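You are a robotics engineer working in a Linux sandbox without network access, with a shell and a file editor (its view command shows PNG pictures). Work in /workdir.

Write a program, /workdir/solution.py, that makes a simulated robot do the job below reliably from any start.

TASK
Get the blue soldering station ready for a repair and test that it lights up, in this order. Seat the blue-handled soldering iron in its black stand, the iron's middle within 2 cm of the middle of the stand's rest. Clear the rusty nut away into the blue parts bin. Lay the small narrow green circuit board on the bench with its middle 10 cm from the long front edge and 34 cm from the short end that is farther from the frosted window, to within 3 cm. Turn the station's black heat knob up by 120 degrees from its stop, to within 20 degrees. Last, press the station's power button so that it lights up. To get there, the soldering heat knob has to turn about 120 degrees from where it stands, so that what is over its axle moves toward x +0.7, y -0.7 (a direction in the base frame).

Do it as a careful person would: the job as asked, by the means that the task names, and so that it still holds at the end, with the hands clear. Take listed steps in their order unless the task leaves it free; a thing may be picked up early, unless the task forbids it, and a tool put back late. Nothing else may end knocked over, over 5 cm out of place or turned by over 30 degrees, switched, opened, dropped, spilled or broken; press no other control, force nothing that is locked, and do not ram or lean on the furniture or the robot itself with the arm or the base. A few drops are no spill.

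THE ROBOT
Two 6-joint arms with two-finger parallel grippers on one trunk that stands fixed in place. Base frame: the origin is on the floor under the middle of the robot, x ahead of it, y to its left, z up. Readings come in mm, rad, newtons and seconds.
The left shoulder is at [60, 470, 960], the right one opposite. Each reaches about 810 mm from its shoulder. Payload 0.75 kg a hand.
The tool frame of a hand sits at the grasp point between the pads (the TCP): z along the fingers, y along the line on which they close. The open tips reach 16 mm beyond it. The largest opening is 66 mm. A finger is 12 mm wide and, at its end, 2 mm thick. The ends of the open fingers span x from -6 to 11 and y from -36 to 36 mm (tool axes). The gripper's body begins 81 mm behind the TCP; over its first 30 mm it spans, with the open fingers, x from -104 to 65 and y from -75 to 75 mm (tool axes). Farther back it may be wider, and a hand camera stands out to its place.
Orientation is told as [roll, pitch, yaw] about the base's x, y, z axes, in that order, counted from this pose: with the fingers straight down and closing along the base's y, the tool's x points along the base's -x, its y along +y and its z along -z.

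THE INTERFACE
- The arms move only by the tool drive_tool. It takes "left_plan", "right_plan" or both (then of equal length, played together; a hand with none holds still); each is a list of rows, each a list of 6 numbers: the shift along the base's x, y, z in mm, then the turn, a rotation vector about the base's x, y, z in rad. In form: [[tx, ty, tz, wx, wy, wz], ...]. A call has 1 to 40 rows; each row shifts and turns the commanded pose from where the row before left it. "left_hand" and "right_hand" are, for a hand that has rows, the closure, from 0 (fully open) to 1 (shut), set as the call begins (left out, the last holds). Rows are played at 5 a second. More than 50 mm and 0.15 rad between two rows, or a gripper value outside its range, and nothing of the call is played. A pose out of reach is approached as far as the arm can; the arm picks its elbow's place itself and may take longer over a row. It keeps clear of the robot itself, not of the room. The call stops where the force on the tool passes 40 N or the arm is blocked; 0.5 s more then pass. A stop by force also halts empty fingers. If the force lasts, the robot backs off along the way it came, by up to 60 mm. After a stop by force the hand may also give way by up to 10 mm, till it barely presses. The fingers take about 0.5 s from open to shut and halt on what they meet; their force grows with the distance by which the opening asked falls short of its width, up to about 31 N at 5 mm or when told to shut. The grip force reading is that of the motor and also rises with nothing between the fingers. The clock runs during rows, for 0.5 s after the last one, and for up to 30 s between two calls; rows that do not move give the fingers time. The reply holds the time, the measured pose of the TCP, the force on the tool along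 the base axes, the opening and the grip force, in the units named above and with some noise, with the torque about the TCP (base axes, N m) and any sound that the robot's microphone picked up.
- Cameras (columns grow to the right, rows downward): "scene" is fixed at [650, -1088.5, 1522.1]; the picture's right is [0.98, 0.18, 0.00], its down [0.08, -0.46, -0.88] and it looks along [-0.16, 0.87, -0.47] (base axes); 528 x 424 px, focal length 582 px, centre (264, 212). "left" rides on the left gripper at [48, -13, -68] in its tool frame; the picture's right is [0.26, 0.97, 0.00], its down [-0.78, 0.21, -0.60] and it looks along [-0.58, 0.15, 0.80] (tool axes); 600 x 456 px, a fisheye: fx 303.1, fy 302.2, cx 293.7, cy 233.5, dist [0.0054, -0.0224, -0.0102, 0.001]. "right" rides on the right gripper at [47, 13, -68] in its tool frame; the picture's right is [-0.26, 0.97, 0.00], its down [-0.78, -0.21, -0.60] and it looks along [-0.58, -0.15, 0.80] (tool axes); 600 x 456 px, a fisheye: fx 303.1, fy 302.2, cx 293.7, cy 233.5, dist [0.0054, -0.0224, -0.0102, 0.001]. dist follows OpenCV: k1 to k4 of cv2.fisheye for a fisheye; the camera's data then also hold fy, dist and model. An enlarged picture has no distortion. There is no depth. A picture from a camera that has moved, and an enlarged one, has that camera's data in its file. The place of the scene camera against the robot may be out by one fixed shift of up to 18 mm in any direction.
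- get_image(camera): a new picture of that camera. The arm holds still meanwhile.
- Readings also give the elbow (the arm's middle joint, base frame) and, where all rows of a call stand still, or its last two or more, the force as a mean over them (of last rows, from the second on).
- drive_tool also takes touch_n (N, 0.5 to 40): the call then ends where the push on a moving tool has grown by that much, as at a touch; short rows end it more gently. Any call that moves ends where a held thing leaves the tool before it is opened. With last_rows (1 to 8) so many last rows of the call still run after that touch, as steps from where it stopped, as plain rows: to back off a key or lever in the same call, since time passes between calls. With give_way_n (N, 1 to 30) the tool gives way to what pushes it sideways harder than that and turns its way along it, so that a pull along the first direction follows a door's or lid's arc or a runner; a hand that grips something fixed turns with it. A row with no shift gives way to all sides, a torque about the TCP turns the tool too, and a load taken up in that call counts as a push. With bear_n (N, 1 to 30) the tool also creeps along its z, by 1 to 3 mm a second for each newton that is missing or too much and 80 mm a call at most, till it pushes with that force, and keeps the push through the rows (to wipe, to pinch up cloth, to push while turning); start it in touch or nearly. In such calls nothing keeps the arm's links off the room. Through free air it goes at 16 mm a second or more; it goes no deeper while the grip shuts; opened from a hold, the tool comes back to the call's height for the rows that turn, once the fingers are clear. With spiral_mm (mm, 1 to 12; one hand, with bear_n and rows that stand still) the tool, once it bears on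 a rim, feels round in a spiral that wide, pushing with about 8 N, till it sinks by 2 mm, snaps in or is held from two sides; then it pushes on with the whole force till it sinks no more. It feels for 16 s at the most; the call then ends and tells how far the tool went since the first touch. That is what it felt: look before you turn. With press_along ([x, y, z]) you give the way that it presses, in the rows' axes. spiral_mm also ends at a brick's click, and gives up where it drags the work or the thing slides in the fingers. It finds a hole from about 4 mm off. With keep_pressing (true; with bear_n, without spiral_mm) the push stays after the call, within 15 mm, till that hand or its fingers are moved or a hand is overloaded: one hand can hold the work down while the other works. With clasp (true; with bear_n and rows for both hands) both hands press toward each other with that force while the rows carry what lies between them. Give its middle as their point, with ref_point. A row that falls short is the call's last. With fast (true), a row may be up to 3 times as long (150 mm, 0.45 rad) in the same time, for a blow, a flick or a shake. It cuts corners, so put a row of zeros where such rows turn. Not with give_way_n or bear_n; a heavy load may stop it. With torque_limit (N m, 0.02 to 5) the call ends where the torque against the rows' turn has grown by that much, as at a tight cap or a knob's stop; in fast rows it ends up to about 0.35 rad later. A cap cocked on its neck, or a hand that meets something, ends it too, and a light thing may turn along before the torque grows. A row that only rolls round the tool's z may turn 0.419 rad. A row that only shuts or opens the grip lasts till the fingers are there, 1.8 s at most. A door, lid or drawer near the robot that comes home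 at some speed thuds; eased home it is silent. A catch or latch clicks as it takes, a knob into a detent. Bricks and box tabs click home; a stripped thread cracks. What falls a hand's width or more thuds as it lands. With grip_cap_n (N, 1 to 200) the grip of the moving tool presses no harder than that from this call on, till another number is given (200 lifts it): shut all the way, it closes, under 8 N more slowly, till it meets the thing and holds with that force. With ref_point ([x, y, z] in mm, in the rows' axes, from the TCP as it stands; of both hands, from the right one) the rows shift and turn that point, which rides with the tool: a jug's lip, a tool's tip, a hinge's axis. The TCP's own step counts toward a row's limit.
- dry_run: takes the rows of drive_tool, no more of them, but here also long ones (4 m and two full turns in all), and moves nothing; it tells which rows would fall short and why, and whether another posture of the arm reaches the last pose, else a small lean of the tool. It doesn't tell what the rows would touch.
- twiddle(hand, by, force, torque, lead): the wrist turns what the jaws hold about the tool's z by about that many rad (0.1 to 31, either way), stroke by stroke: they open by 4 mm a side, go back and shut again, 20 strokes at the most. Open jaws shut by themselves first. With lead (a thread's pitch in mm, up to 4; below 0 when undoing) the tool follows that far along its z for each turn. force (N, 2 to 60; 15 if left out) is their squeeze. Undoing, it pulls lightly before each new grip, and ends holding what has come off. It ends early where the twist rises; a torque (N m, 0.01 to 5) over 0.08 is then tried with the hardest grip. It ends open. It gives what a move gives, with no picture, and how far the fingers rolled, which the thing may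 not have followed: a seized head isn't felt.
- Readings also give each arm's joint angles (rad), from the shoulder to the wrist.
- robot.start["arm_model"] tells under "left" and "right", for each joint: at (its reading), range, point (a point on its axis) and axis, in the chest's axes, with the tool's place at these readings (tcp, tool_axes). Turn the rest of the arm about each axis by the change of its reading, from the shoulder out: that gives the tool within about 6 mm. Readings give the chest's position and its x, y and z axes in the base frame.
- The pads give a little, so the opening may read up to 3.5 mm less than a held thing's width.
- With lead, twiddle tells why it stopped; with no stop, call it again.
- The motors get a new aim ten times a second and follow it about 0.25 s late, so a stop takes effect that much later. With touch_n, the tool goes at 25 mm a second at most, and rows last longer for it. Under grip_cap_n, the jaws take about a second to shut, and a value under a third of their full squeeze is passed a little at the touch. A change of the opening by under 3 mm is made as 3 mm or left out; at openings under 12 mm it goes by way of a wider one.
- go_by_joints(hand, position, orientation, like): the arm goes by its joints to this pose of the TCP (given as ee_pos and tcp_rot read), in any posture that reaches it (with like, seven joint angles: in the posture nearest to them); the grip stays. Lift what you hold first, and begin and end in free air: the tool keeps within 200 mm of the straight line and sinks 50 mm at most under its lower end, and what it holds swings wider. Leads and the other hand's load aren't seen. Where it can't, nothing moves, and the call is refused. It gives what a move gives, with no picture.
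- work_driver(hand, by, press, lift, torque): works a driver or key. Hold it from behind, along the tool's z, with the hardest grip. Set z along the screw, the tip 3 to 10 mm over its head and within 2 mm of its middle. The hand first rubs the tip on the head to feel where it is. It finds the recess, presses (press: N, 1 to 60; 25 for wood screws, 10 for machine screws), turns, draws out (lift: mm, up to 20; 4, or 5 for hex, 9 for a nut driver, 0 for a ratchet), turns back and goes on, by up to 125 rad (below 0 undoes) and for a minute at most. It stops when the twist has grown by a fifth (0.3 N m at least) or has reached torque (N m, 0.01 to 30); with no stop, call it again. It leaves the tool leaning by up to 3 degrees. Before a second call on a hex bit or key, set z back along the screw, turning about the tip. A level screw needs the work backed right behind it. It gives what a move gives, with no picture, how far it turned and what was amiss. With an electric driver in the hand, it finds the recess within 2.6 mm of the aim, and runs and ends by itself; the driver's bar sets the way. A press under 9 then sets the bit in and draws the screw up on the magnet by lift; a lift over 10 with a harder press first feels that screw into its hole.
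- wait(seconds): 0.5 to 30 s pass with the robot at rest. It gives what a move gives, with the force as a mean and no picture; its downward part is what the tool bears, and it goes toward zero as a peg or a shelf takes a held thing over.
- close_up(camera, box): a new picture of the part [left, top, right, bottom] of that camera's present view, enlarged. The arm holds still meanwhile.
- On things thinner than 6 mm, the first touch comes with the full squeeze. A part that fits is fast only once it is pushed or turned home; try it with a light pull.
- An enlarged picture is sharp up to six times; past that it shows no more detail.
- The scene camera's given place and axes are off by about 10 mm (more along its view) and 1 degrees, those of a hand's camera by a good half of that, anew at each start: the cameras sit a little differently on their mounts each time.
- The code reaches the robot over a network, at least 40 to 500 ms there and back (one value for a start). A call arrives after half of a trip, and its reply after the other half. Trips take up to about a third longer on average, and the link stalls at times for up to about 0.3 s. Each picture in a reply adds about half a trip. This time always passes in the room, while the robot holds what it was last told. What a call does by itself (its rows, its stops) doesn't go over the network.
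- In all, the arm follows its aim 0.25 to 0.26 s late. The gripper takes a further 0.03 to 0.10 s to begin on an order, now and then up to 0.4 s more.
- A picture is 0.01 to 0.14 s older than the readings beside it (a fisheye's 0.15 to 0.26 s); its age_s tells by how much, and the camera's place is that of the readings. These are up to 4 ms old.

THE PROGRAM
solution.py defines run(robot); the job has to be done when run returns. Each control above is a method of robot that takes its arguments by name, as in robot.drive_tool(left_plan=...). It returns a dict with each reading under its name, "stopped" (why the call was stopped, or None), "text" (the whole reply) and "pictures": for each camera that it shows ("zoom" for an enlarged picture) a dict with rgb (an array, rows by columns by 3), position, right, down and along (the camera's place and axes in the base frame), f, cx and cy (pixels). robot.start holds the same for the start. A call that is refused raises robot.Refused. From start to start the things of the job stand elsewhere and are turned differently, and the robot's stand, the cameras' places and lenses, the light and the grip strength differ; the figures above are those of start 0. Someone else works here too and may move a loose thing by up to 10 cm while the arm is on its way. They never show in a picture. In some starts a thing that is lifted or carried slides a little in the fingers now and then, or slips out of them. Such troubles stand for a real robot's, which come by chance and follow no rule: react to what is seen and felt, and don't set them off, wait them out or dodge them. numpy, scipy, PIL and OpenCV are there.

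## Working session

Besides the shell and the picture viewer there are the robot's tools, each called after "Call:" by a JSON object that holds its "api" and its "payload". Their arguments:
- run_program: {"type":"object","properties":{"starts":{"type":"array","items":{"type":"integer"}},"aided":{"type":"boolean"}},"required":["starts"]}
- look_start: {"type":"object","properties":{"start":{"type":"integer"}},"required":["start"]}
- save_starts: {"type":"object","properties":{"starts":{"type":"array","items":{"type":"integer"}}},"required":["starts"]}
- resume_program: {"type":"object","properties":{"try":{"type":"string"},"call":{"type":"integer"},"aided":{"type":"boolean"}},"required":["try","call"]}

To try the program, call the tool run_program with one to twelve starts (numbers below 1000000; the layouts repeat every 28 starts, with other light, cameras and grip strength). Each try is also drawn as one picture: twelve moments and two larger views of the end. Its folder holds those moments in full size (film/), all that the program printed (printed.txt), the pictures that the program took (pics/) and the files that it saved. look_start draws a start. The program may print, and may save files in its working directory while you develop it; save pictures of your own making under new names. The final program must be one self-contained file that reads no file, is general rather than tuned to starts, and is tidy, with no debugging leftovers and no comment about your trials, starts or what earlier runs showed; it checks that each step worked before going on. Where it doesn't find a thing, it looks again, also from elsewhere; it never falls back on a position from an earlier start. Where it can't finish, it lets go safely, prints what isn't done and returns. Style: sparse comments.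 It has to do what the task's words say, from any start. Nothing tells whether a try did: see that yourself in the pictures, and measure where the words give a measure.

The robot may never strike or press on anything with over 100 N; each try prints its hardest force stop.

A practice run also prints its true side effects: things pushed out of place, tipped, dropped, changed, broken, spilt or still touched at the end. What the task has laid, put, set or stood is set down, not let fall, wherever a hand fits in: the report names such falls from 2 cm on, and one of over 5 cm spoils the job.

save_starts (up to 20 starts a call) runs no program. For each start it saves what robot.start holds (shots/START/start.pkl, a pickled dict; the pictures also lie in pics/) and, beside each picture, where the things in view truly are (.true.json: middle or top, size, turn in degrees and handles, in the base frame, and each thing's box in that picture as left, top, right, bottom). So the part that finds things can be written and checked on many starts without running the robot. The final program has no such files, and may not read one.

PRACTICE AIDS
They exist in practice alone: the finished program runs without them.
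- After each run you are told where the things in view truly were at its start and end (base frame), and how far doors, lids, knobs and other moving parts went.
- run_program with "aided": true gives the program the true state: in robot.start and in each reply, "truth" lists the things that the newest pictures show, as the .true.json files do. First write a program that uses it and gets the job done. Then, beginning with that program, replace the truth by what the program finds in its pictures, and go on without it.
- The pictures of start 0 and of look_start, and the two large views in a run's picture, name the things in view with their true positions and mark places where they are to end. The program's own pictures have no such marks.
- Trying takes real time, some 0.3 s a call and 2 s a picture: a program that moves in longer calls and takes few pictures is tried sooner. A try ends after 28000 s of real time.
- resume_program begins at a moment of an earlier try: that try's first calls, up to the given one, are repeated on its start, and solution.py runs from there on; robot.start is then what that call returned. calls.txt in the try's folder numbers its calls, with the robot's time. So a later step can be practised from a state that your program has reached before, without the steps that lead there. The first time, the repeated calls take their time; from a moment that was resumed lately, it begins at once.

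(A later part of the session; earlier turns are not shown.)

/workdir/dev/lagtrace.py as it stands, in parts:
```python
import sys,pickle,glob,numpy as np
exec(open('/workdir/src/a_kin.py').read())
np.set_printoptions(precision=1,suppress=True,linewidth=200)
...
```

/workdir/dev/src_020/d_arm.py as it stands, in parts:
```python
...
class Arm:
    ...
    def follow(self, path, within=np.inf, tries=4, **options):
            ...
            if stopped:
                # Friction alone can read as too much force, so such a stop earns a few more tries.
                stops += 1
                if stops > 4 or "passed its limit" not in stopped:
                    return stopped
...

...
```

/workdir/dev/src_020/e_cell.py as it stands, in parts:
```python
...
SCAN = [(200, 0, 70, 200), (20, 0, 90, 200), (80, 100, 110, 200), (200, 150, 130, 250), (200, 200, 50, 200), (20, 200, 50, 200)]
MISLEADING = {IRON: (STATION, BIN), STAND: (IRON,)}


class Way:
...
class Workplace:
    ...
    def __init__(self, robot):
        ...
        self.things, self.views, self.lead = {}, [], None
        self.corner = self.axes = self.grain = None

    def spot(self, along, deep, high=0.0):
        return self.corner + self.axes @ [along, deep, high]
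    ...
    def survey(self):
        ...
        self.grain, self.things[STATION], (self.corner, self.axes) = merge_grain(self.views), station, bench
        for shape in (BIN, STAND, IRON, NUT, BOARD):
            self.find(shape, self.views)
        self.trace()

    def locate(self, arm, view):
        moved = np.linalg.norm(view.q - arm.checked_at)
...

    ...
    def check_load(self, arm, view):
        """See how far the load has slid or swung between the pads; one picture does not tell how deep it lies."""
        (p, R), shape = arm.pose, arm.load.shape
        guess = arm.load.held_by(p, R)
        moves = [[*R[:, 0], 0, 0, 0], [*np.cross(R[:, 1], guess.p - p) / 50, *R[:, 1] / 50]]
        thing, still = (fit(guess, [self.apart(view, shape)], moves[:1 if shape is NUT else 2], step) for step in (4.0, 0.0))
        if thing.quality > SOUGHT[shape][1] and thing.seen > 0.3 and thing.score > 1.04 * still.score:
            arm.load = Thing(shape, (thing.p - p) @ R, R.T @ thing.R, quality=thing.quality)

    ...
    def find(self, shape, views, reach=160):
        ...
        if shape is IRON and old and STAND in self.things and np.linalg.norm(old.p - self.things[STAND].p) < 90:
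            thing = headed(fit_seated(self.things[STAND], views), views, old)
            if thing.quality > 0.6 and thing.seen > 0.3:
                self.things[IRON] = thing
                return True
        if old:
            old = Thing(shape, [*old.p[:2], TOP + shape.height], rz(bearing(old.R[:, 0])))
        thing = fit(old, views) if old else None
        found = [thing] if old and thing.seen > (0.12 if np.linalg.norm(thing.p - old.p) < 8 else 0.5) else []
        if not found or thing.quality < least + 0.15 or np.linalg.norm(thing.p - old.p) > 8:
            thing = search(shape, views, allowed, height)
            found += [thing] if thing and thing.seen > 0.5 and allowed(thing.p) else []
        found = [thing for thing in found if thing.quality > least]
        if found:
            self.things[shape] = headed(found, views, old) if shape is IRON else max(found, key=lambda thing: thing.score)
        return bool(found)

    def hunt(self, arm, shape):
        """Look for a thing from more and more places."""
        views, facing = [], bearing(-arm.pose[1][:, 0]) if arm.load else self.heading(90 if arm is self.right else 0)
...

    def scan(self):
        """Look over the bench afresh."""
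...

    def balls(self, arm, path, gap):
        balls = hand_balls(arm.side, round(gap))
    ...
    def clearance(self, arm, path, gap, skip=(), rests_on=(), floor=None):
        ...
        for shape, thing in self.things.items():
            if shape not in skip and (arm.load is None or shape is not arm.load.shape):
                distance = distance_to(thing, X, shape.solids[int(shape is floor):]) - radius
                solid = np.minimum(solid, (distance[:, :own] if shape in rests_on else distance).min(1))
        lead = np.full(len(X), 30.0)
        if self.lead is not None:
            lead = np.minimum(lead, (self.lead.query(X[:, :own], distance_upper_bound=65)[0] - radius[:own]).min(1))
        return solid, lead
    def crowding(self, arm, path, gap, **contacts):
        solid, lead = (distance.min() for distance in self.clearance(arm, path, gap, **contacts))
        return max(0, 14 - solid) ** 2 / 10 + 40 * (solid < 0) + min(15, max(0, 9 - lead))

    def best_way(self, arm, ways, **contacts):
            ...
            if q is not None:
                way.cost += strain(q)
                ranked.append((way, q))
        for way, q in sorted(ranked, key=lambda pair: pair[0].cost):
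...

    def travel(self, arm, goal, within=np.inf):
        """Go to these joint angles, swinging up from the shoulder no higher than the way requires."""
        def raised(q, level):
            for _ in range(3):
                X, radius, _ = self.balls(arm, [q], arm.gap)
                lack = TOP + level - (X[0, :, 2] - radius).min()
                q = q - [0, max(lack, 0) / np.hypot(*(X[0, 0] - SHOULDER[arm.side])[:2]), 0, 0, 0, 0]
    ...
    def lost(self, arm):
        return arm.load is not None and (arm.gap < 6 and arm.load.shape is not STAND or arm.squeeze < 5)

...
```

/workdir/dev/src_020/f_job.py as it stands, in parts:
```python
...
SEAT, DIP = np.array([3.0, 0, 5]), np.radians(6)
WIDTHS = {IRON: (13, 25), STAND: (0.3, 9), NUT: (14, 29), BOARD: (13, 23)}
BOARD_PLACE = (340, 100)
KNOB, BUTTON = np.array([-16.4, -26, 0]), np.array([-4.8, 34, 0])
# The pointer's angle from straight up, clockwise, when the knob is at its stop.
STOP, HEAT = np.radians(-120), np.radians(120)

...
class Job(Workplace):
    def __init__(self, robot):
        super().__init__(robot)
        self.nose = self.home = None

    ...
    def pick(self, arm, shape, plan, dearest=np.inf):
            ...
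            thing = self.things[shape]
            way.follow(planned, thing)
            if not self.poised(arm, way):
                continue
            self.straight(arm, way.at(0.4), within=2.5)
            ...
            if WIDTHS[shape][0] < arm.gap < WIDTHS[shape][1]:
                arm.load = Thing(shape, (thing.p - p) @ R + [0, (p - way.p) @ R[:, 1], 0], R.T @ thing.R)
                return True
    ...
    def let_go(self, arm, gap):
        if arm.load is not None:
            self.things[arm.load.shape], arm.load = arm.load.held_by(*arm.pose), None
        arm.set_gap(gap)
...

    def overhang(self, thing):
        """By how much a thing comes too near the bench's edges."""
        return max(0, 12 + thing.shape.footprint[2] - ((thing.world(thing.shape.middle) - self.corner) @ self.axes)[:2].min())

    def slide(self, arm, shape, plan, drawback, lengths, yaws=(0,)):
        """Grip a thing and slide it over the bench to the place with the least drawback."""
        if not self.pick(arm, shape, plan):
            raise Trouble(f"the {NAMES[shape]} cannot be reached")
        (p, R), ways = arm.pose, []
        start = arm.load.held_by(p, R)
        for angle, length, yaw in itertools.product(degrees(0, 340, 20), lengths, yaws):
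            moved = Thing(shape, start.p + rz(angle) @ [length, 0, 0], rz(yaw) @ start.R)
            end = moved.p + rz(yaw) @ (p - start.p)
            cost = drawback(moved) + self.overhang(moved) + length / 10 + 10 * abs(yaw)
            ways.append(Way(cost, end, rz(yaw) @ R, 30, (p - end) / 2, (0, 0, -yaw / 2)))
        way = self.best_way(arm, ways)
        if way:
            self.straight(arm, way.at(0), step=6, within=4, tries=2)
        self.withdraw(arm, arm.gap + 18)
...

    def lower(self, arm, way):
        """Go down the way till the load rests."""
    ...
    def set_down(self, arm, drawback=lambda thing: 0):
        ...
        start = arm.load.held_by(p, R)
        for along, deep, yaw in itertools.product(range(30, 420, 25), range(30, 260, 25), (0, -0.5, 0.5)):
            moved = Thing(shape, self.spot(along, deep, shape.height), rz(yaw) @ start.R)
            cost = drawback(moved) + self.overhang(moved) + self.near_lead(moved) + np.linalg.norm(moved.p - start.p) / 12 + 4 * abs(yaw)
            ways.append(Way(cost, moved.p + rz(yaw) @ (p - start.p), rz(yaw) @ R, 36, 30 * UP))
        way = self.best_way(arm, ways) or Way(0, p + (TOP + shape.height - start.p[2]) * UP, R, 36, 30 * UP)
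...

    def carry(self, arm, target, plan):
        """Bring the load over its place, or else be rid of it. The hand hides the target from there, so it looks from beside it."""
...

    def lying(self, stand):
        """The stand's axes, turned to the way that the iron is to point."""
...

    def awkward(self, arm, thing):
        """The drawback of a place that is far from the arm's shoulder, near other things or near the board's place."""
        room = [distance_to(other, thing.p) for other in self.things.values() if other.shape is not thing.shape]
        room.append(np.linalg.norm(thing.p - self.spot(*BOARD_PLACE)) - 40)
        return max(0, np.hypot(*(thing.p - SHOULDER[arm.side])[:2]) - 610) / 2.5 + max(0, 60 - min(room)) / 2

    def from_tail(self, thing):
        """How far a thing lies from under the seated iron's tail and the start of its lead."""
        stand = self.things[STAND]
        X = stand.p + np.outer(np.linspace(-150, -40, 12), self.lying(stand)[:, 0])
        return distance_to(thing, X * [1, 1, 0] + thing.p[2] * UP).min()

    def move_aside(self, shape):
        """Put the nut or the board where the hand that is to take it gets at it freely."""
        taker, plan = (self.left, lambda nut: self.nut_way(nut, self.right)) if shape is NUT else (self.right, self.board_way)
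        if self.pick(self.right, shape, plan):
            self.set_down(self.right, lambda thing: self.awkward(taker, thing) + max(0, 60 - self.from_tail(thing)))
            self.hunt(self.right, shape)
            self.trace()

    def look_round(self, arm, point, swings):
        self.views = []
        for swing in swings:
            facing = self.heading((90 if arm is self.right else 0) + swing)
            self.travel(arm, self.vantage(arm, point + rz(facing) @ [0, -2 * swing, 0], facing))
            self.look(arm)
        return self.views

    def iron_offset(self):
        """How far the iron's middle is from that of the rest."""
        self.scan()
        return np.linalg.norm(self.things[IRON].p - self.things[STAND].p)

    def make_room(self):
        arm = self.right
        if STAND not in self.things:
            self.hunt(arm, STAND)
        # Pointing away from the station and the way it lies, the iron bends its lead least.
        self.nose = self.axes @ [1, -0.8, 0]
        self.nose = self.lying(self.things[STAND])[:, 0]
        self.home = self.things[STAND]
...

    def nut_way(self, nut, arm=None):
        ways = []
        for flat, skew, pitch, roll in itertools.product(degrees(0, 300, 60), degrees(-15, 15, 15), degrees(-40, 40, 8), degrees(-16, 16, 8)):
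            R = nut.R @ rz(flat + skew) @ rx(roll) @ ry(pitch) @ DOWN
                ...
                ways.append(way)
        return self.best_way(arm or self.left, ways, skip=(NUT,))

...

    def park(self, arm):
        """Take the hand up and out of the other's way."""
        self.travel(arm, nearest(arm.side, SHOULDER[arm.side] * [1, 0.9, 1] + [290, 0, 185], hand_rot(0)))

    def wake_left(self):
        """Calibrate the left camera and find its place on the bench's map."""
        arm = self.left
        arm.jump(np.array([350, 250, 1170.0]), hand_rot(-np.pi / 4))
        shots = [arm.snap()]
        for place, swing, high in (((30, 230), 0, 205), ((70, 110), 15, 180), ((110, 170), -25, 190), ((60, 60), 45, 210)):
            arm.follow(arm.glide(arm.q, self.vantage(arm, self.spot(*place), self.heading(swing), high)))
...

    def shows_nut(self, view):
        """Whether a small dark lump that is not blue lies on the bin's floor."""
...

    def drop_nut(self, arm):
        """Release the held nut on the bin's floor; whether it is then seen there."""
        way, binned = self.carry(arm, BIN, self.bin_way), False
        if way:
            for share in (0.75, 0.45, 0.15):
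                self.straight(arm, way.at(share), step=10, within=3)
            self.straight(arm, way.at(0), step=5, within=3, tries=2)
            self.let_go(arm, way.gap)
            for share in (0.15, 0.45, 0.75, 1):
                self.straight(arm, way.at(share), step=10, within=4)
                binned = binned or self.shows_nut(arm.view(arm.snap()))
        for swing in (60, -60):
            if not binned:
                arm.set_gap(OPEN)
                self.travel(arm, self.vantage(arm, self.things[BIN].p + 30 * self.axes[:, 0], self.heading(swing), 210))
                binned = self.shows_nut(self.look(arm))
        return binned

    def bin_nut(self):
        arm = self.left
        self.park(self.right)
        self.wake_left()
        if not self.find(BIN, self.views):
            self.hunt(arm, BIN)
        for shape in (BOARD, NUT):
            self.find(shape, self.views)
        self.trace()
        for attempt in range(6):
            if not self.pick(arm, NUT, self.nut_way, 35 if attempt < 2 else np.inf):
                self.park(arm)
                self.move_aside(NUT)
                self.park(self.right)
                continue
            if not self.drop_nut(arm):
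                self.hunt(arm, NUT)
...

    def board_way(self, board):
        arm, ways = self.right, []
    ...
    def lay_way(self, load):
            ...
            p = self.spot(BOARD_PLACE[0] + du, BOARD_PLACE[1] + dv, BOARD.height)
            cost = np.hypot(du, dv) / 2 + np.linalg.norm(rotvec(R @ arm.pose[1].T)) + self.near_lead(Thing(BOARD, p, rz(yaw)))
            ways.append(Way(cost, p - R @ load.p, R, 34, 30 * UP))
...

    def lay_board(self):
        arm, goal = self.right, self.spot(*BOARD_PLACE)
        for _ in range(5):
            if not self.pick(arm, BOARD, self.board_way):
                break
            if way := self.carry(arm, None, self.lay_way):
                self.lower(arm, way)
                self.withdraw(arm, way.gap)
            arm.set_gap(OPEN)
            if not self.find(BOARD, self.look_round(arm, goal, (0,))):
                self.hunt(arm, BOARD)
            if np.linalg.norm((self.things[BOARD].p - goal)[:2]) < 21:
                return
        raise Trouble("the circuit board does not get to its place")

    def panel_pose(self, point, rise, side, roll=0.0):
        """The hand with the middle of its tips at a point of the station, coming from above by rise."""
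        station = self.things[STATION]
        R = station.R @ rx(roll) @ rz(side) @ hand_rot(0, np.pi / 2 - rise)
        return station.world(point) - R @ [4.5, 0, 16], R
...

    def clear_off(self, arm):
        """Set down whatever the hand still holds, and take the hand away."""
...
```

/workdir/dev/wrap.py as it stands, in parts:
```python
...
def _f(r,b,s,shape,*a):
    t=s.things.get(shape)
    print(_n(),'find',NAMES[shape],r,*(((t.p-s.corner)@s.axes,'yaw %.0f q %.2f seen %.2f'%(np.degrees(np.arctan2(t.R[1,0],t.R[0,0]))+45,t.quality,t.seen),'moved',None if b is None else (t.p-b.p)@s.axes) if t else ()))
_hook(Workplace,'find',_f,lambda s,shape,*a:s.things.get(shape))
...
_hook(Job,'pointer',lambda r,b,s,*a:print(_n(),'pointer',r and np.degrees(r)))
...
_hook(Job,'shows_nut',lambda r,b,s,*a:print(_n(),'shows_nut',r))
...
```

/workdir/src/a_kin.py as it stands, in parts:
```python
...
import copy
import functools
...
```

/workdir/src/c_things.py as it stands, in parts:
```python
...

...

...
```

View /workdir/dev/a.png

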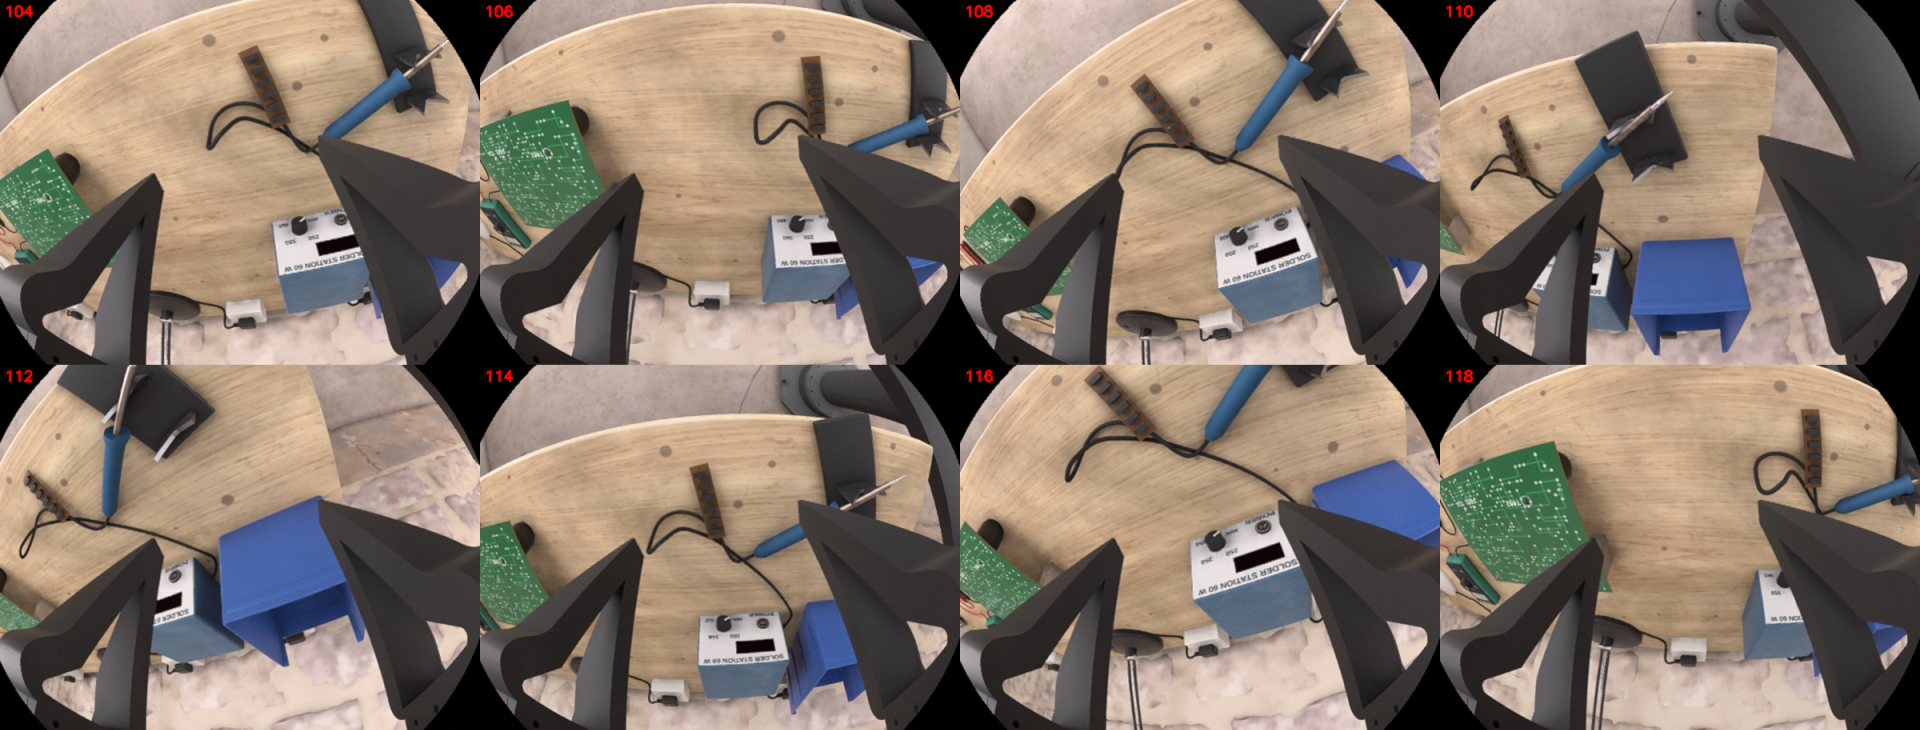

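```bash
cd /workdir; cat > dev/bin1.py <<'EOF'
exec(open('/workdir/dev/sets.py').read())
rng=np.random.default_rng(0); ims=[]
for S in sets('017*','018*','019*'):
    ks=[k for k in S.keys if S.D['views'][k]['side']=='left' and 14<S.D['views'][k]['gap']<27]
    for k in ks[:1]:
        v=S.view(k); T=S.things(k); T2=S.things(ks[-1]); b=T2[BIN]
        v=without(v,[T[NUT]]); f=fit(b,[v]); out=f'{S.run} {k} q {f.quality:.2f} seen {f.seen:.2f} {((f.p-b.p)@S.axes)[:2]} {np.degrees(rotvec(f.R@b.R.T))[2]:.1f} |'
        for d in ([25,0,0],[0,30,0],[0,-40,0],[-60,30,0]):
            g=Thing(BIN,b.p+S.axes@d,b.R); f=fit(g,[v]); out+=f' {((f.p-b.p)@S.axes)[:2].round()} q{f.quality:.2f}'
        print(out); ims.append(overlay(v,[b]))
mont.mont(ims[:12],4,'/workdir/dev/a.png',.6)
EOF
python3 dev/bin1.py
```

```text
017_start0 64 q 0.97 seen 0.19 [-0.3  3.1] 1.4 | [-0.  0.] q0.95 [63. -5.] q0.62 [0. 4.] q0.97 [3. 2.] q0.94
017_start10 77 q 0.96 seen 0.37 [-5.6 -0.9] -0.6 | [-5. -3.] q0.96 [-4. -3.] q0.96 [-4. -3.] q0.95 [-5. -4.] q0.96
017_start15 92 q 0.97 seen 0.23 [ 5.4 -5.1] 2.3 | [ 7. -3.] q0.97 [ 7. -2.] q0.96 [ 6. -4.] q0.96 [ 7. -4.] q0.95
017_start17 100 q 0.96 seen 0.18 [-2.  4.] 1.1 | [-2.  5.] q0.95 [25. -4.] q0.72 [-1.  7.] q0.94 [24. -3.] q0.80
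017_start20 64 q 0.79 seen 0.26 [ -8.5 -38.4] 2.8 | [ -8. -38.] q0.79 [ -9. -37.] q0.79 [ -8. -37.] q0.78 [ -9. -38.] q0.78
017_start21 63 q 0.97 seen 0.27 [-9.5  5. ] 0.6 | [-9.  6.] q0.97 [-10.   5.] q0.97 [-10.   5.] q0.97 [-10.   5.] q0.96
017_start27 63 q 0.97 seen 0.15 [-6. -2.] 1.1 | [-5.  2.] q0.95 [11. -4.] q0.76 [-4.  2.] q0.95 [ 16. -10.] q0.83
017_start3 100 q 0.98 seen 0.33 [-5.8  3. ] -1.7 | [-5.  1.] q0.99 [-3.  0.] q0.97 [-4.  1.] q0.98 [-6.  0.] q0.99
017_start8 51 q 0.96 seen 0.26 [-6.  -1.4] 1.1 | [-6. -0.] q0.97 [-7. -1.] q0.96 [-6. -1.] q0.96 [-7. -2.] q0.97
018_start16 66 q 0.96 seen 0.25 [-10.5   1.2] 2.0 | [-11.   2.] q0.97 [-11.   2.] q0.96 [-10.   2.] q0.97 [-11.   2.] q0.97
018_start6 57 q 0.97 seen 0.23 [-4.5 -0.4] 0.6 | [-5. -1.] q0.97 [-4. -1.] q0.98 [-5.  1.] q0.98 [-4. -2.] q0.97
019_start1 53 q 0.93 seen 0.30 [-9.5  0.2] 0.8 | [-10.  -0.] q0.92 [-10.  -0.] q0.94 [-10.  -1.] q0.93 [-10.  -1.] q0.93
019_start13 54 q 0.73 seen 0.31 [ -2.2 -18. ] -0.0 | [ -2. -41.] q0.87 [ 35. -20.] q0.67 [  1. -39.] q0.85 [ -2. -19.] q0.85
019_start23 82 q 0.97 seen 0.36 [-2. -2.] 1.1 | [-1. -1.] q0.97 [-2. -1.] q0.98 [-2. -0.] q0.98 [-2. -1.] q0.97
019_start25 50 q 0.95 seen 0.36 [-3.2 -2.2] 1.7 | [-3. -2.] q0.95 [-3. -1.] q0.95 [-3. -3.] q0.95 [-3. -2.] q0.95
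019_start26 51 q 0.88 seen 0.27 [-7.3  4.5] -0.3 | [-8. -1.] q0.90 [14. 26.] q0.76 [ -6. -42.] q0.91 [-8. -1.] q0.95
019_start4 52 q 0.96 seen 0.24 [ 2. -5.] 1.4 | [48. 10.] q0.69 [ 3. -6.] q0.96 [ 2. -7.] q0.95 [2. 3.] q0.96
019_start5 59 q 0.00 seen 0.00 [0. 0.] 0.0 | [  88. -121.] q0.97 [ 0. 30.] q0.00 [ -0. -40.] q0.00 [-60.  30.] q0.00
019_start9 81 q 0.89 seen 0.26 [-8.2 -5.3] 2.5 | [-9. -4.] q0.91 [-8. -3.] q0.90 [-8. -4.] q0.89 [-8. -4.] q0.90
```

```bash
cd /workdir; python3 - <<'EOF'
import pickle,glob,numpy as np
for d in sorted(glob.glob('runs/01[6-9]*')+glob.glob('runs/02*')):
    L=pickle.load(open(d+'/log.pkl','rb')); out=[]
    for i,(n,k,o) in enumerate(L):
        if o.get('stopped'):
            s='left' if 'left_plan' in k else 'right'; q=o[s+'_joint angles']
            out.append(f"{i}{s[0]}:{'SLIP' if 'left the tool' in o['stopped'] else 'F' if 'passed its' in o['stopped'] else o['stopped'][:60]} q2={q[3]:.2f} g{o[s+'_finger_gap']:.0f} z{o[s+'_ee_pos'][2]:.0f}")
    if out: print(d[5:].replace('start',''),*out[:9],sep=' | ')
EOF
```

```text
016_8 | 18r:F q2=0.65 g0 z928 | 26r:F q2=0.55 g0 z954
017_17 | 65l:SLIP q2=1.02 g0 z1061
017_2 | 29r:SLIP q2=1.02 g0 z1003 | 40r:SLIP q2=0.77 g0 z1080
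017_21 | 68l:F q2=0.59 g23 z1052
017_8 | 17r:F q2=0.92 g23 z915
018_11 | 37r:F q2=0.57 g18 z972 | 38r:F q2=0.64 g18 z967 | 42r:F q2=0.68 g18 z959
018_18 | 46r:F q2=0.82 g17 z1118 | 47r:F q2=0.81 g17 z1118 | 48r:F q2=0.82 g17 z1118 | 49r:F q2=0.84 g17 z1118 | 50r:F q2=0.83 g17 z1119 | 51r:F q2=0.85 g17 z1117 | 52r:F q2=0.85 g17 z1118 | 53r:F q2=0.85 g17 z1119 | 54r:F q2=0.85 g17 z1119
018_2 | 73l:F q2=0.54 g32 z941 | 75l:F q2=0.53 g32 z948 | 78l:F q2=0.55 g32 z960 | 81l:F q2=0.55 g32 z1000
018_21 | 69l:F q2=0.64 g23 z1040
018_24 | 63l:SLIP q2=1.00 g0 z1055
018_8 | 67l:F q2=0.54 g32 z1080 | 142r:F q2=0.45 g23 z933 | 143r:F q2=0.48 g23 z933 | 155r:F q2=0.56 g34 z939 | 156r:F q2=0.66 g34 z937
019_12 | 64l:F q2=0.53 g32 z944 | 67l:F q2=0.54 g32 z960 | 69l:F q2=0.55 g32 z990
019_5 | 50l:F q2=0.91 g23 z1033 | 51l:F q2=0.90 g23 z1039 | 52l:F q2=0.93 g23 z1041 | 57l:F q2=0.56 g23 z1077
019_9 | 18r:SLIP q2=0.87 g0 z939 | 32r:SLIP q2=1.28 g0 z990
020_11 | 36r:F q2=0.68 g18 z966
```

```bash
cd /workdir; cat > /tmp/e.py <<'EOF'
import sys; sys.path.insert(0,'/workdir/dev')
from ed import *
c,d,e,f='c_things.py','d_arm.py','e_cell.py','f_job.py'
sub(c,'''*layers, sides=1, detail=160):
''','''*layers, sides=1, detail=160, kind=None):
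        self.kind = kind or self
''')
sub(c,'''BIN = Shape(62,''','''# How these two may lie after a fall.
NUT_ON_EDGE = Shape(10.5, (-11, 11, 6), 1, [[(-12, -6, -10.5), (12, 6, 10.5)]],
                    ({**FOREIGN, "brown": 1, "dark": 0.5, "pale": 0}, [NUT.corners @ rx(np.pi / 2)]), sides=2, kind=NUT)
BOARD_UPTURNED = Shape(3.5, BOARD.footprint, 1, BOARD.solids,
                       ({**FOREIGN, "brown": 1, "dark": 0.4, "pale": 0}, [box((-42.5, 42.5), (-10, 10), (-3, 0))]), sides=2, kind=BOARD)
BIN = Shape(62,''')
sub(c,'if t.shape in (STAND, NUT, STATION)]','if t.shape.kind in (STAND, NUT, STATION)]')
sub(c,'np.pi / 24 if length > 2 * 11 else np.pi), []','np.pi / 24 if shape.sides < 6 else np.pi), []')
sub(c,'''def streak(''','''def settled(iron, views):
    """The iron refitted with every freedom but its roll."""
    shifts = [[*axis, 0, 0, 0] for axis in iron.R.T]
    return fit(iron, views, shifts + [[*np.cross(axis, 0.9 * iron.R[:, 0]), *axis / 50] for axis in iron.R.T[1:]], 2.0)


def streak(''')
sub(d,'''                # Friction alone can read as too much force, so such a stop earns a few more tries.
                stops += 1
                if stops > 4 or "passed its limit" not in stopped:''','''                # In a stretched arm friction alone can read as too much force, so such a stop earns a few more tries.
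                stops += 1
                if stops > 4 or self.read[2] > 0.76 or "passed its limit" not in stopped:''')

sub(e,'''MISLEADING = {IRON: (STATION, BIN), STAND: (IRON,)}
''','''MISLEADING = {IRON: (STATION, BIN), STAND: (IRON,)}
FORMS = {NUT: (NUT, NUT_ON_EDGE), BOARD: (BOARD, BOARD_UPTURNED)}
''')
sub(e,'''        self.corner = self.axes = self.grain = None
''','''        self.corner = self.axes = self.grain = None
        self.loose, self.working = [BIN, STAND, IRON, NUT, BOARD], self.right
''')
between(e,'''        for shape in (BIN, STAND, IRON, NUT, BOARD):
            self.find(shape, self.views)
        self.trace()

    def locate''','    def locate','''        for shape in self.loose:
            self.find(shape, self.views)

    def wake_left(self):
        """Calibrate the left camera and find its place on the bench's map."""
        arm = self.left
        self.hand_over(arm)
        arm.jump(np.array([350, 250, 1170.0]), hand_rot(-np.pi / 4))
        shots = [arm.snap()]
        for place, swing, high in (((30, 230), 0, 205), ((70, 110), 15, 180), ((110, 170), -25, 190), ((60, 60), 45, 210)):
            arm.follow(arm.glide(arm.q, self.vantage(arm, self.spot(*place), self.heading(swing), high)))
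            shots.append(arm.snap())
            if len(shots) > 2 and arm.calibrate(shots):
                views = [view for view in map(arm.view, shots[:0:-1]) if self.locate(arm, view)]
                if len(views) > 1:
                    self.views += views
                    return
        raise Trouble("the left camera does not know the bench")

''')
between(f,'    def park(','    def shows_nut','')
sub(e,'''        (p, R), shape = arm.pose, arm.load.shape
        guess''','''        (p, R), shape = arm.pose, arm.load.shape
        guess''')
sub(e,'[self.apart(view, shape)], moves[:1 if shape is NUT else 2], step)','[self.apart(view, shape)], moves[:1 if shape.kind is NUT else 2], step)')
sub(e,'if thing.quality > SOUGHT[shape][1] and thing.seen > 0.3','if thing.quality > SOUGHT[shape.kind][1] and thing.seen > 0.3')
between(e,'''            thing = headed(fit_seated''','    def hunt','''            thing = headed(fit_seated(self.things[STAND], views), views, old)
            if thing.quality > 0.6 and thing.seen > 0.3:
                self.things[IRON] = settled(thing, views) if len(views) > 3 else thing
                return True
        for form in sorted(FORMS.get(shape, [shape]), key=lambda form: bool(old) and form is not old.shape):
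            guess = old and Thing(form, [*old.p[:2], TOP + form.height], rz(bearing(old.R[:, 0])))
            thing = guess and fit(guess, views)
            still = old and np.linalg.norm(thing.p - guess.p) < 8
            found = [thing] if old and thing.seen > (0.12 if still else 0.5) else []
            if not found or not still or thing.quality < least + 0.15:
                thing = search(form, views, allowed, height)
                found += [thing] if thing and thing.seen > 0.5 and allowed(thing.p) else []
            if found := [thing for thing in found if thing.quality > least]:
                self.things[shape] = headed(found, views, guess) if shape is IRON else max(found, key=lambda thing: thing.score)
                return True
        return False

''')
between(e,'    def scan(','    def balls','''    def scan(self, keep=False):
        """Look over the bench afresh, and trace the lead. Returns the things that were not seen."""
        arm, self.views = self.right, self.views if keep else []
        arm.set_gap(OPEN)
        for along, deep, swing, high in SCAN:
            self.travel(arm, self.vantage(arm, self.spot(along, deep), self.heading(swing), high), floor=140)
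            self.look(arm)
        missing = [shape for shape in self.loose if not self.find(shape, self.views)]
        X = trace_lead(self.views, self.corner, self.axes, list(self.things.values()))
        X = X[distance_to(self.things[STATION], X, [((0, -70, -30), (300, 55, 200))]) > 0]
        if IRON not in missing:
            X = np.concatenate([X, self.things[IRON].world(np.outer(np.arange(-125, -102, 4), [1, 0, 0]))])
        self.lead = cKDTree(X) if len(X) else None
        return missing

    def near_lead(self, thing):
        """How near to a thing the lead passes, seen from above."""
        if self.lead is None:
            return np.inf
        return distance_to(thing, self.lead.data * [1, 1, 0] + thing.p[2] * UP).min()

    def snare(self, p, R, gap):
        """From 0 to 1, how surely the lead runs between the fingers, so that the closed hand would carry it off."""
        X = np.zeros((0, 3)) if self.lead is None else (self.lead.data - p) @ R
        between = (np.abs(X[:, 1]) < gap / 2 + 3) & (X[:, 2] > -75) & (X[:, 2] < 20)
        return min(1, (13 - np.abs(X[between, 0] - 4.5).min(initial=13)) / 6)

''')
sub(e,'''            if shape not in skip and (arm.load is None or shape is not arm.load.shape):
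                distance = distance_to(thing, X, shape.solids[int(shape is floor):]) - radius''','''            if shape not in skip and (arm.load is None or shape is not arm.load.shape.kind):
                distance = distance_to(thing, X, thing.shape.solids[int(shape is floor):]) - radius''')
sub(e,'''        if self.lead is not None:
            lead = np.minimum(lead, (self.lead.query(X[:, :own], distance_upper_bound=65)[0] - radius[:own]).min(1))''','''        if self.lead is not None and (arm.load is None or arm.load.shape not in (IRON, STAND)):
            lead = np.minimum(lead, (self.lead.query(X, distance_upper_bound=65)[0] - radius).min(1))''')
sub(e,'+ min(15, max(0, 9 - lead))','+ 1.3 * max(0, 9 - lead)')
sub(e,'''                way.cost += strain(q)
''','''                way.cost += strain(q) + (40 * self.snare(way.p, way.R, way.gap) if arm.load is None else 0)
''')
sub(e,'''    def travel(self, arm, goal, within=np.inf):''','''    def park(self, arm):
        self.travel(arm, nearest(arm.side, SHOULDER[arm.side] * [1, 0.9, 1] + [290, 0, 185], hand_rot(0)), floor=140)

    def hand_over(self, arm):
        """Take the other hand out of this one's way."""
        if self.working is not arm:
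            self.park(self.working)
            self.working = arm

    def travel(self, arm, goal, within=np.inf, floor=0):''')
sub(e,'''        for _ in range(3):
            start, routes = arm.q, []
            for level in (12, 35, 60, 85, 110, 140, 170, 200):''','''        self.hand_over(arm)
        for _ in range(1 if arm.load else 3):
            start, routes = arm.q, []
            for level in [level for level in (12, 35, 60, 85, 110, 140, 170, 200) if level >= floor]:''')
sub(e,'arm.gap < 6 and arm.load.shape is not STAND','arm.gap < 5 and arm.load.shape is not STAND')

sub(f,'NUT: (14, 29), BOARD: (13, 23)}','NUT: (8, 29), BOARD: (8, 23)}')
sub(f,'''            way.follow(planned, thing)
            if not self.poised(arm, way):
                continue''','''            way.follow(planned, thing)
            if thing.shape is not planned.shape or not self.poised(arm, way):
                continue''')
sub(f,'arm.load = Thing(shape, (thing.p - p) @ R + [0','arm.load = Thing(thing.shape, (thing.p - p) @ R + [0')
sub(f,'self.things[arm.load.shape], arm.load =','self.things[arm.load.shape.kind], arm.load =')
between(f,'    def overhang(','    def lower(','''    def overhang(self, thing):
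        """By how much a thing comes too near the bench's edges."""
        return max(0, 12 + thing.shape.footprint[2] - ((thing.world(thing.shape.middle) - self.corner) @ self.axes)[:2].min())

    def slide(self, arm, drawback, lengths, yaws=(0,)):
        """Slide the gripped thing over the bench to the place with the least drawback, and let go of it."""
        (p, R), ways = arm.pose, []
        start = arm.load.held_by(p, R)
        for angle, length, yaw in itertools.product(degrees(0, 340, 20), lengths, yaws):
            moved = Thing(start.shape, start.p + rz(angle) @ [length, 0, 0], rz(yaw) @ start.R)
            end = moved.p + rz(yaw) @ (p - start.p)
            cost = drawback(moved) + self.overhang(moved) + length / 10 + 10 * abs(yaw)
            ways.append(Way(cost, end, rz(yaw) @ R, 30, 0.7 * (p - end), (0, 0, -0.7 * yaw)))
        if way := self.best_way(arm, ways):
            self.straight(arm, way.at(0), step=6, within=4, tries=2)
        self.withdraw(arm, arm.gap + 18)

''')
sub(f,'''        for along, deep, yaw in itertools.product(range(30, 420, 25), range(30, 260, 25), (0, -0.5, 0.5)):
            moved = Thing(shape, self.spot(along, deep, shape.height), rz(yaw) @ start.R)
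            cost = drawback(moved) + self.overhang(moved) + self.near_lead(moved) + np.linalg.norm(moved.p - start.p) / 12 + 4 * abs(yaw)
''','''        for along, deep, yaw in itertools.product(range(35, 420, 25), range(35, 260, 25), (0, -0.5, 0.5)):
            moved = Thing(shape, self.spot(along, deep, shape.height), rz(yaw) @ start.R)
            cost = drawback(moved) + self.overhang(moved) + np.linalg.norm(moved.p - start.p) / 25 + 4 * abs(yaw)
''')
between(f,'    def carry(','    def lying(','''    def stays(self, shape, view):
        """Whether a thing shows just where it is known to be."""
        thing = fit(self.things[shape], [view])
        return thing.quality > 0.85 and thing.seen > 0.1 and np.linalg.norm(thing.p - self.things[shape].p) < 13

    def carry(self, arm, target, plan):
        """Bring the load over its place, or else be rid of it. Where the hand hides the target, it looks from beside it."""
        with contextlib.suppress(Trouble):
            for _ in range(8):
                load, way = arm.load, plan(arm.load)
                if way is None:
                    break
                self.approach(arm, way)
                if self.lost(arm):
                    break
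                view = self.look(arm)
                way.allow_for(load, arm.load)
                if target is STAND or target and not self.stays(target, view):
                    planned = self.things[target]
                    self.hunt(arm, target)
                    target = target if np.linalg.norm(self.things[target].p - planned.p) > 30 else None
                elif self.poised(arm, way):
                    return way
        self.set_down(arm)
        return None

''')
sub('a_kin.py','import copy\n','import contextlib\nimport copy\n')
between(f,'    def awkward(','    def nut_way(','''    def awkward(self, arm, thing):
        """The drawback of a place that is far from the arm's shoulder, near other things or near the board's place."""
        room = [distance_to(other, thing.p) for shape, other in self.things.items() if shape is not thing.shape.kind]
        room.append(np.linalg.norm(thing.p - self.spot(*BOARD_PLACE)) - 40)
        return max(0, np.hypot(*(thing.p - SHOULDER[arm.side])[:2]) - 610) / 2.5 + max(0, 60 - min(room)) / 2

    def from_tail(self, thing):
        """How far a thing lies from under the seated iron's tail and the start of its lead."""
        stand = self.things[STAND]
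        X = stand.p + np.outer(np.linspace(-150, -40, 12), self.lying(stand)[:, 0])
        return distance_to(thing, X * [1, 1, 0] + thing.p[2] * UP).min()

    def snared(self, arm):
        """Whether lifting the gripped thing would take the lead along."""
        return self.near_lead(arm.load.held_by(*arm.pose)) < 4 or self.snare(*arm.pose, arm.gap + 10) > 0.5

    def stow(self, arm):
        """Put the gripped nut or board where its taker gets at it freely; from under the lead it is drawn out along the bench."""
        taker = self.left if arm.load.shape.kind is NUT else self.right

        def drawback(thing):
            exposed = max(0, 60 - self.from_tail(thing)) + (0 if self.seated else max(0, EXPOSED[thing.shape.kind] - self.from_tail(thing)) / 4)
            return self.awkward(taker, thing) + max(0, 30 - self.near_lead(thing)) + exposed

        if self.snared(arm):
            self.slide(arm, drawback, (30, 45, 65, 90))
        else:
            self.set_down(arm, drawback)
        self.review()

    def move_aside(self, shape, dearest=np.inf):
        plans = [(self.right, self.board_way)] if shape is BOARD else [(arm, functools.partial(self.nut_way, arm)) for arm in (self.right, self.left)]
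        arm, plan = min(plans, key=lambda pair: getattr(pair[1](self.things[shape]), "cost", np.inf))
        if self.pick(arm, shape, plan, dearest):
            self.stow(arm)

    def look_round(self, arm, point, swings):
        self.views = []
        for swing in swings:
            facing = self.heading((90 if arm is self.right else 0) + swing)
            self.travel(arm, self.vantage(arm, point + rz(facing) @ [0, -2 * swing, 0], facing))
            self.look(arm)
        return self.views

    def iron_offset(self):
        """How far the iron's middle is from that of the rest."""
        missing = self.scan()
        for shape in (STAND, IRON):
            if shape in missing:
                self.hunt(self.right, shape)
        return np.linalg.norm(self.things[IRON].p - self.things[STAND].p)

    def review(self):
        """Look over the bench, and seat the iron again if it has come out of its stand."""
        if self.iron_offset() > 19.3 and self.seated and self.iron_offset() > 19.3:
            self.seat_iron()

    def make_room(self):
        arm = self.right
        for shape in self.scan(keep=True):
            self.hunt(arm, shape)
        # Pointing away from the station and the way it lies, the iron bends its lead least.
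        self.nose = self.axes @ [1, -0.8, 0]
        self.nose = self.lying(self.things[STAND])[:, 0]
        self.home = self.things[STAND]
        if np.linalg.norm(self.home.p - 120 * self.nose - self.things[STATION].world([-10, 0, 0])) < 65:
            # Its lead would hang over the controls.
            self.nose = -self.nose
        if self.cramp(self.home) > 27 and self.pick(arm, STAND, self.stand_way):
            self.slide(arm, lambda stand: self.cramp(stand) + 10 * max(0, self.strayed(stand) - 34), (16, 25, 33), degrees(-18, 18, 6))
            self.review()
        for shape in (BOARD, NUT):
            room = self.from_tail(self.things[shape])
            if room < 20 or room < EXPOSED[shape] and self.near_lead(self.things[shape]) > 8:
                self.move_aside(shape, np.inf if room < 20 else 22)

    def seat_iron(self):
        arm, tipped = self.right, 0
        for attempt in range(9):
            may_drag = attempt < 2 and np.linalg.norm(self.things[IRON].p - self.things[STAND].p) > 100
            if not self.pick(arm, IRON, self.iron_way, 40 if may_drag else np.inf):
                if not self.pick(arm, IRON, self.drag_way):
                    break
                self.slide(arm, lambda iron: self.awkward(arm, iron), (40, 70, 100))
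                self.iron_offset()
                continue
            snared, self.lead = self.snare(*arm.pose, arm.gap + 10) > 0.5, None
            if tipped == 1 and not snared:
                self.free_lead()
            if way := self.carry(arm, STAND, self.seat_way):
                self.lower(arm, way)
                # With its flange against the front V, the iron's weight is well ahead of the rear one.
                # If the lead keeps tipping it, the iron's middle rises least when it lies farther back.
                shift = -7 if tipped > 1 and attempt % 2 == 0 else 11 if self.strayed(self.things[STAND]) < 38 else 6
                self.straight(arm, (way.at(-0.035)[0] + shift * unit(way.R @ arm.load.R[:, 0] * [1, 1, 0]), way.R), step=2)
                self.withdraw(arm, way.gap)
            offset = self.iron_offset()
            if offset < (17 if self.things[IRON].p[2] - self.things[STAND].p[2] < 11 or tipped > 1 else 15) + 0.4 * tipped:
                self.seated = True
                return
            tipped += offset < 40
        raise Trouble("the iron does not stay in its stand")

    def free_lead(self):
        """Hold the iron high, so that its lead comes off whatever it has caught on."""
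        with contextlib.suppress(Trouble):
            self.travel(self.right, self.vantage(self.right, self.spot(220, 110), bearing(-self.right.pose[1][:, 0]), 220))

    def uncover_board(self):
        """This may stir the lead and with it the iron, so it comes before the nut goes into the bin."""
        for _ in range(3):
            if self.near_lead(self.things[BOARD]) < 4:
                self.move_aside(BOARD)

''')
sub(f,'self.nose = self.home = None','self.nose, self.home, self.seated = None, None, False')
sub(f,'BOARD_PLACE = (340, 100)\n','''BOARD_PLACE = (340, 100)
# Within this distance of the seated iron's tail, the lead is likely to come down on a thing.
EXPOSED = {NUT: 50, BOARD: 150}
''')
sub(f,'''    def nut_way(self, nut, arm=None):
        ways = []
        for flat, skew, pitch, roll in itertools.product(degrees(0, 300, 60), ''','''    def nut_way(self, arm, nut):
        ways, flats = [], np.arange(nut.shape.sides) * 2 * np.pi / nut.shape.sides
        for flat, skew, pitch, roll in itertools.product(flats, ''')
sub(f,'return self.best_way(arm or self.left, ways, skip=(NUT,))','return self.best_way(arm, ways, skip=(NUT,))')
between(f,'    def drop_nut(','    def board_way(','''    def drop_nut(self, arm):
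        """Release the held nut on the bin's floor; whether it is then seen there."""
        way, binned = self.carry(arm, BIN, self.bin_way), False
        if way:
            for share in (0.75, 0.45, 0.15):
                self.straight(arm, way.at(share), step=10, within=3)
            self.straight(arm, way.at(0), step=5, within=3, tries=2)
            self.let_go(arm, way.gap)
            for share in (0.15, 0.45, 0.75, 1):
                self.straight(arm, way.at(share), step=10, within=4)
                binned = binned or self.shows_nut(arm.view(arm.snap()))
        for swing in (60, -60):
            if not binned:
                arm.set_gap(OPEN)
                self.travel(arm, self.vantage(arm, self.things[BIN].p + 30 * self.axes[:, 0], self.heading(swing), 210))
                binned = self.shows_nut(self.look(arm))
        return binned

    def bin_nut(self):
        arm = self.left
        for attempt in range(7):
            if not self.pick(arm, NUT, functools.partial(self.nut_way, arm), 35 if attempt < 2 else np.inf):
                self.move_aside(NUT)
            elif self.snared(arm):
                self.stow(arm)
            elif self.drop_nut(arm):
                self.loose.remove(NUT)
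                del self.things[NUT]
                return
            else:
                self.review()
        raise Trouble("the nut does not get into the bin")

''')
sub(f,'+ self.near_lead(Thing(BOARD, p, rz(yaw)))','+ max(0, 20 - self.near_lead(Thing(BOARD, p, rz(yaw))))')
between(f,'    def lay_board(','    def panel_pose','''    def lay_board(self):
        arm = self.right
        for _ in range(6):
            if not self.pick(arm, BOARD, self.board_way):
                break
            if self.snared(arm):
                self.stow(arm)
                continue
            if way := self.carry(arm, None, self.lay_way):
                self.lower(arm, way)
                self.withdraw(arm, way.gap)
            self.review()
            if not self.find(BOARD, self.views):
                self.hunt(arm, BOARD)
            if np.linalg.norm((self.things[BOARD].p - self.spot(*BOARD_PLACE))[:2]) < 21:
                return
        raise Trouble("the circuit board does not get to its place")

''')
between(f,'    def clear_off(',None,'''    def clear_off(self):
        """Set down whatever the hand still holds, and take the hand away."""
        if self.working.load is not None:
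            with contextlib.suppress(Trouble):
                self.set_down(self.working)
        if self.corner is not None:
            self.park(self.working)


def run(robot):
    job = Job(robot)
    steps = [("iron in its stand", [job.survey, job.wake_left, job.make_room, job.seat_iron, job.uncover_board]),
             ("nut in the bin", [job.bin_nut, job.review]),
             ("circuit board in its place", [job.lay_board]),
             ("heat knob turned up", [job.turn_knob, job.review]),
             ("station switched on", [job.switch_on, job.review])]
    try:
        while steps:
            for action in steps[0][1]:
                action()
            steps.pop(0)
    except (Trouble, robot.Refused) as trouble:
        print(f"Stopped: {trouble}. Not done: {', '.join(name for name, _ in steps)}.")
    try:
        job.clear_off()
    except (Trouble, robot.Refused) as trouble:
        print(f"The hand is not clear: {trouble}.")
''')
w='/workdir/dev/wrap.py'
sub(w,"'keep_iron','slide','hunt','set_down','move_aside','free_lead')","'review','slide','hunt','set_down','move_aside','free_lead','stow','scan','uncover_board')")
sub(w,"NAMES[b.shape]","NAMES[b.shape.kind]")
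sub(w,"'yaw %.0f q %.2f seen %.2f'%(np.degrees(np.arctan2(t.R[1,0],t.R[0,0]))+45,t.quality,t.seen),","'yaw %.0f q %.2f seen %.2f'%(np.degrees(np.arctan2(t.R[1,0],t.R[0,0]))+45,t.quality,t.seen)+('' if t.shape is shape else ' FALLEN'),")
open(w,'a').write('''_hook(Job,'snared',lambda r,b,s,arm:print(_n(),'snared',r,'near %.0f gate %.1f'%(s.near_lead(arm.load.held_by(*arm.pose)),s.snare(*arm.pose,arm.gap+10))))
_hook(Job,'stays',lambda r,b,s,*a:print(_n(),'stays',r))
''')
EOF
python3 /tmp/e.py && dev/build.sh && grep -n "self.trace\|keep_iron" solution.py
```

```text
(no output)
```

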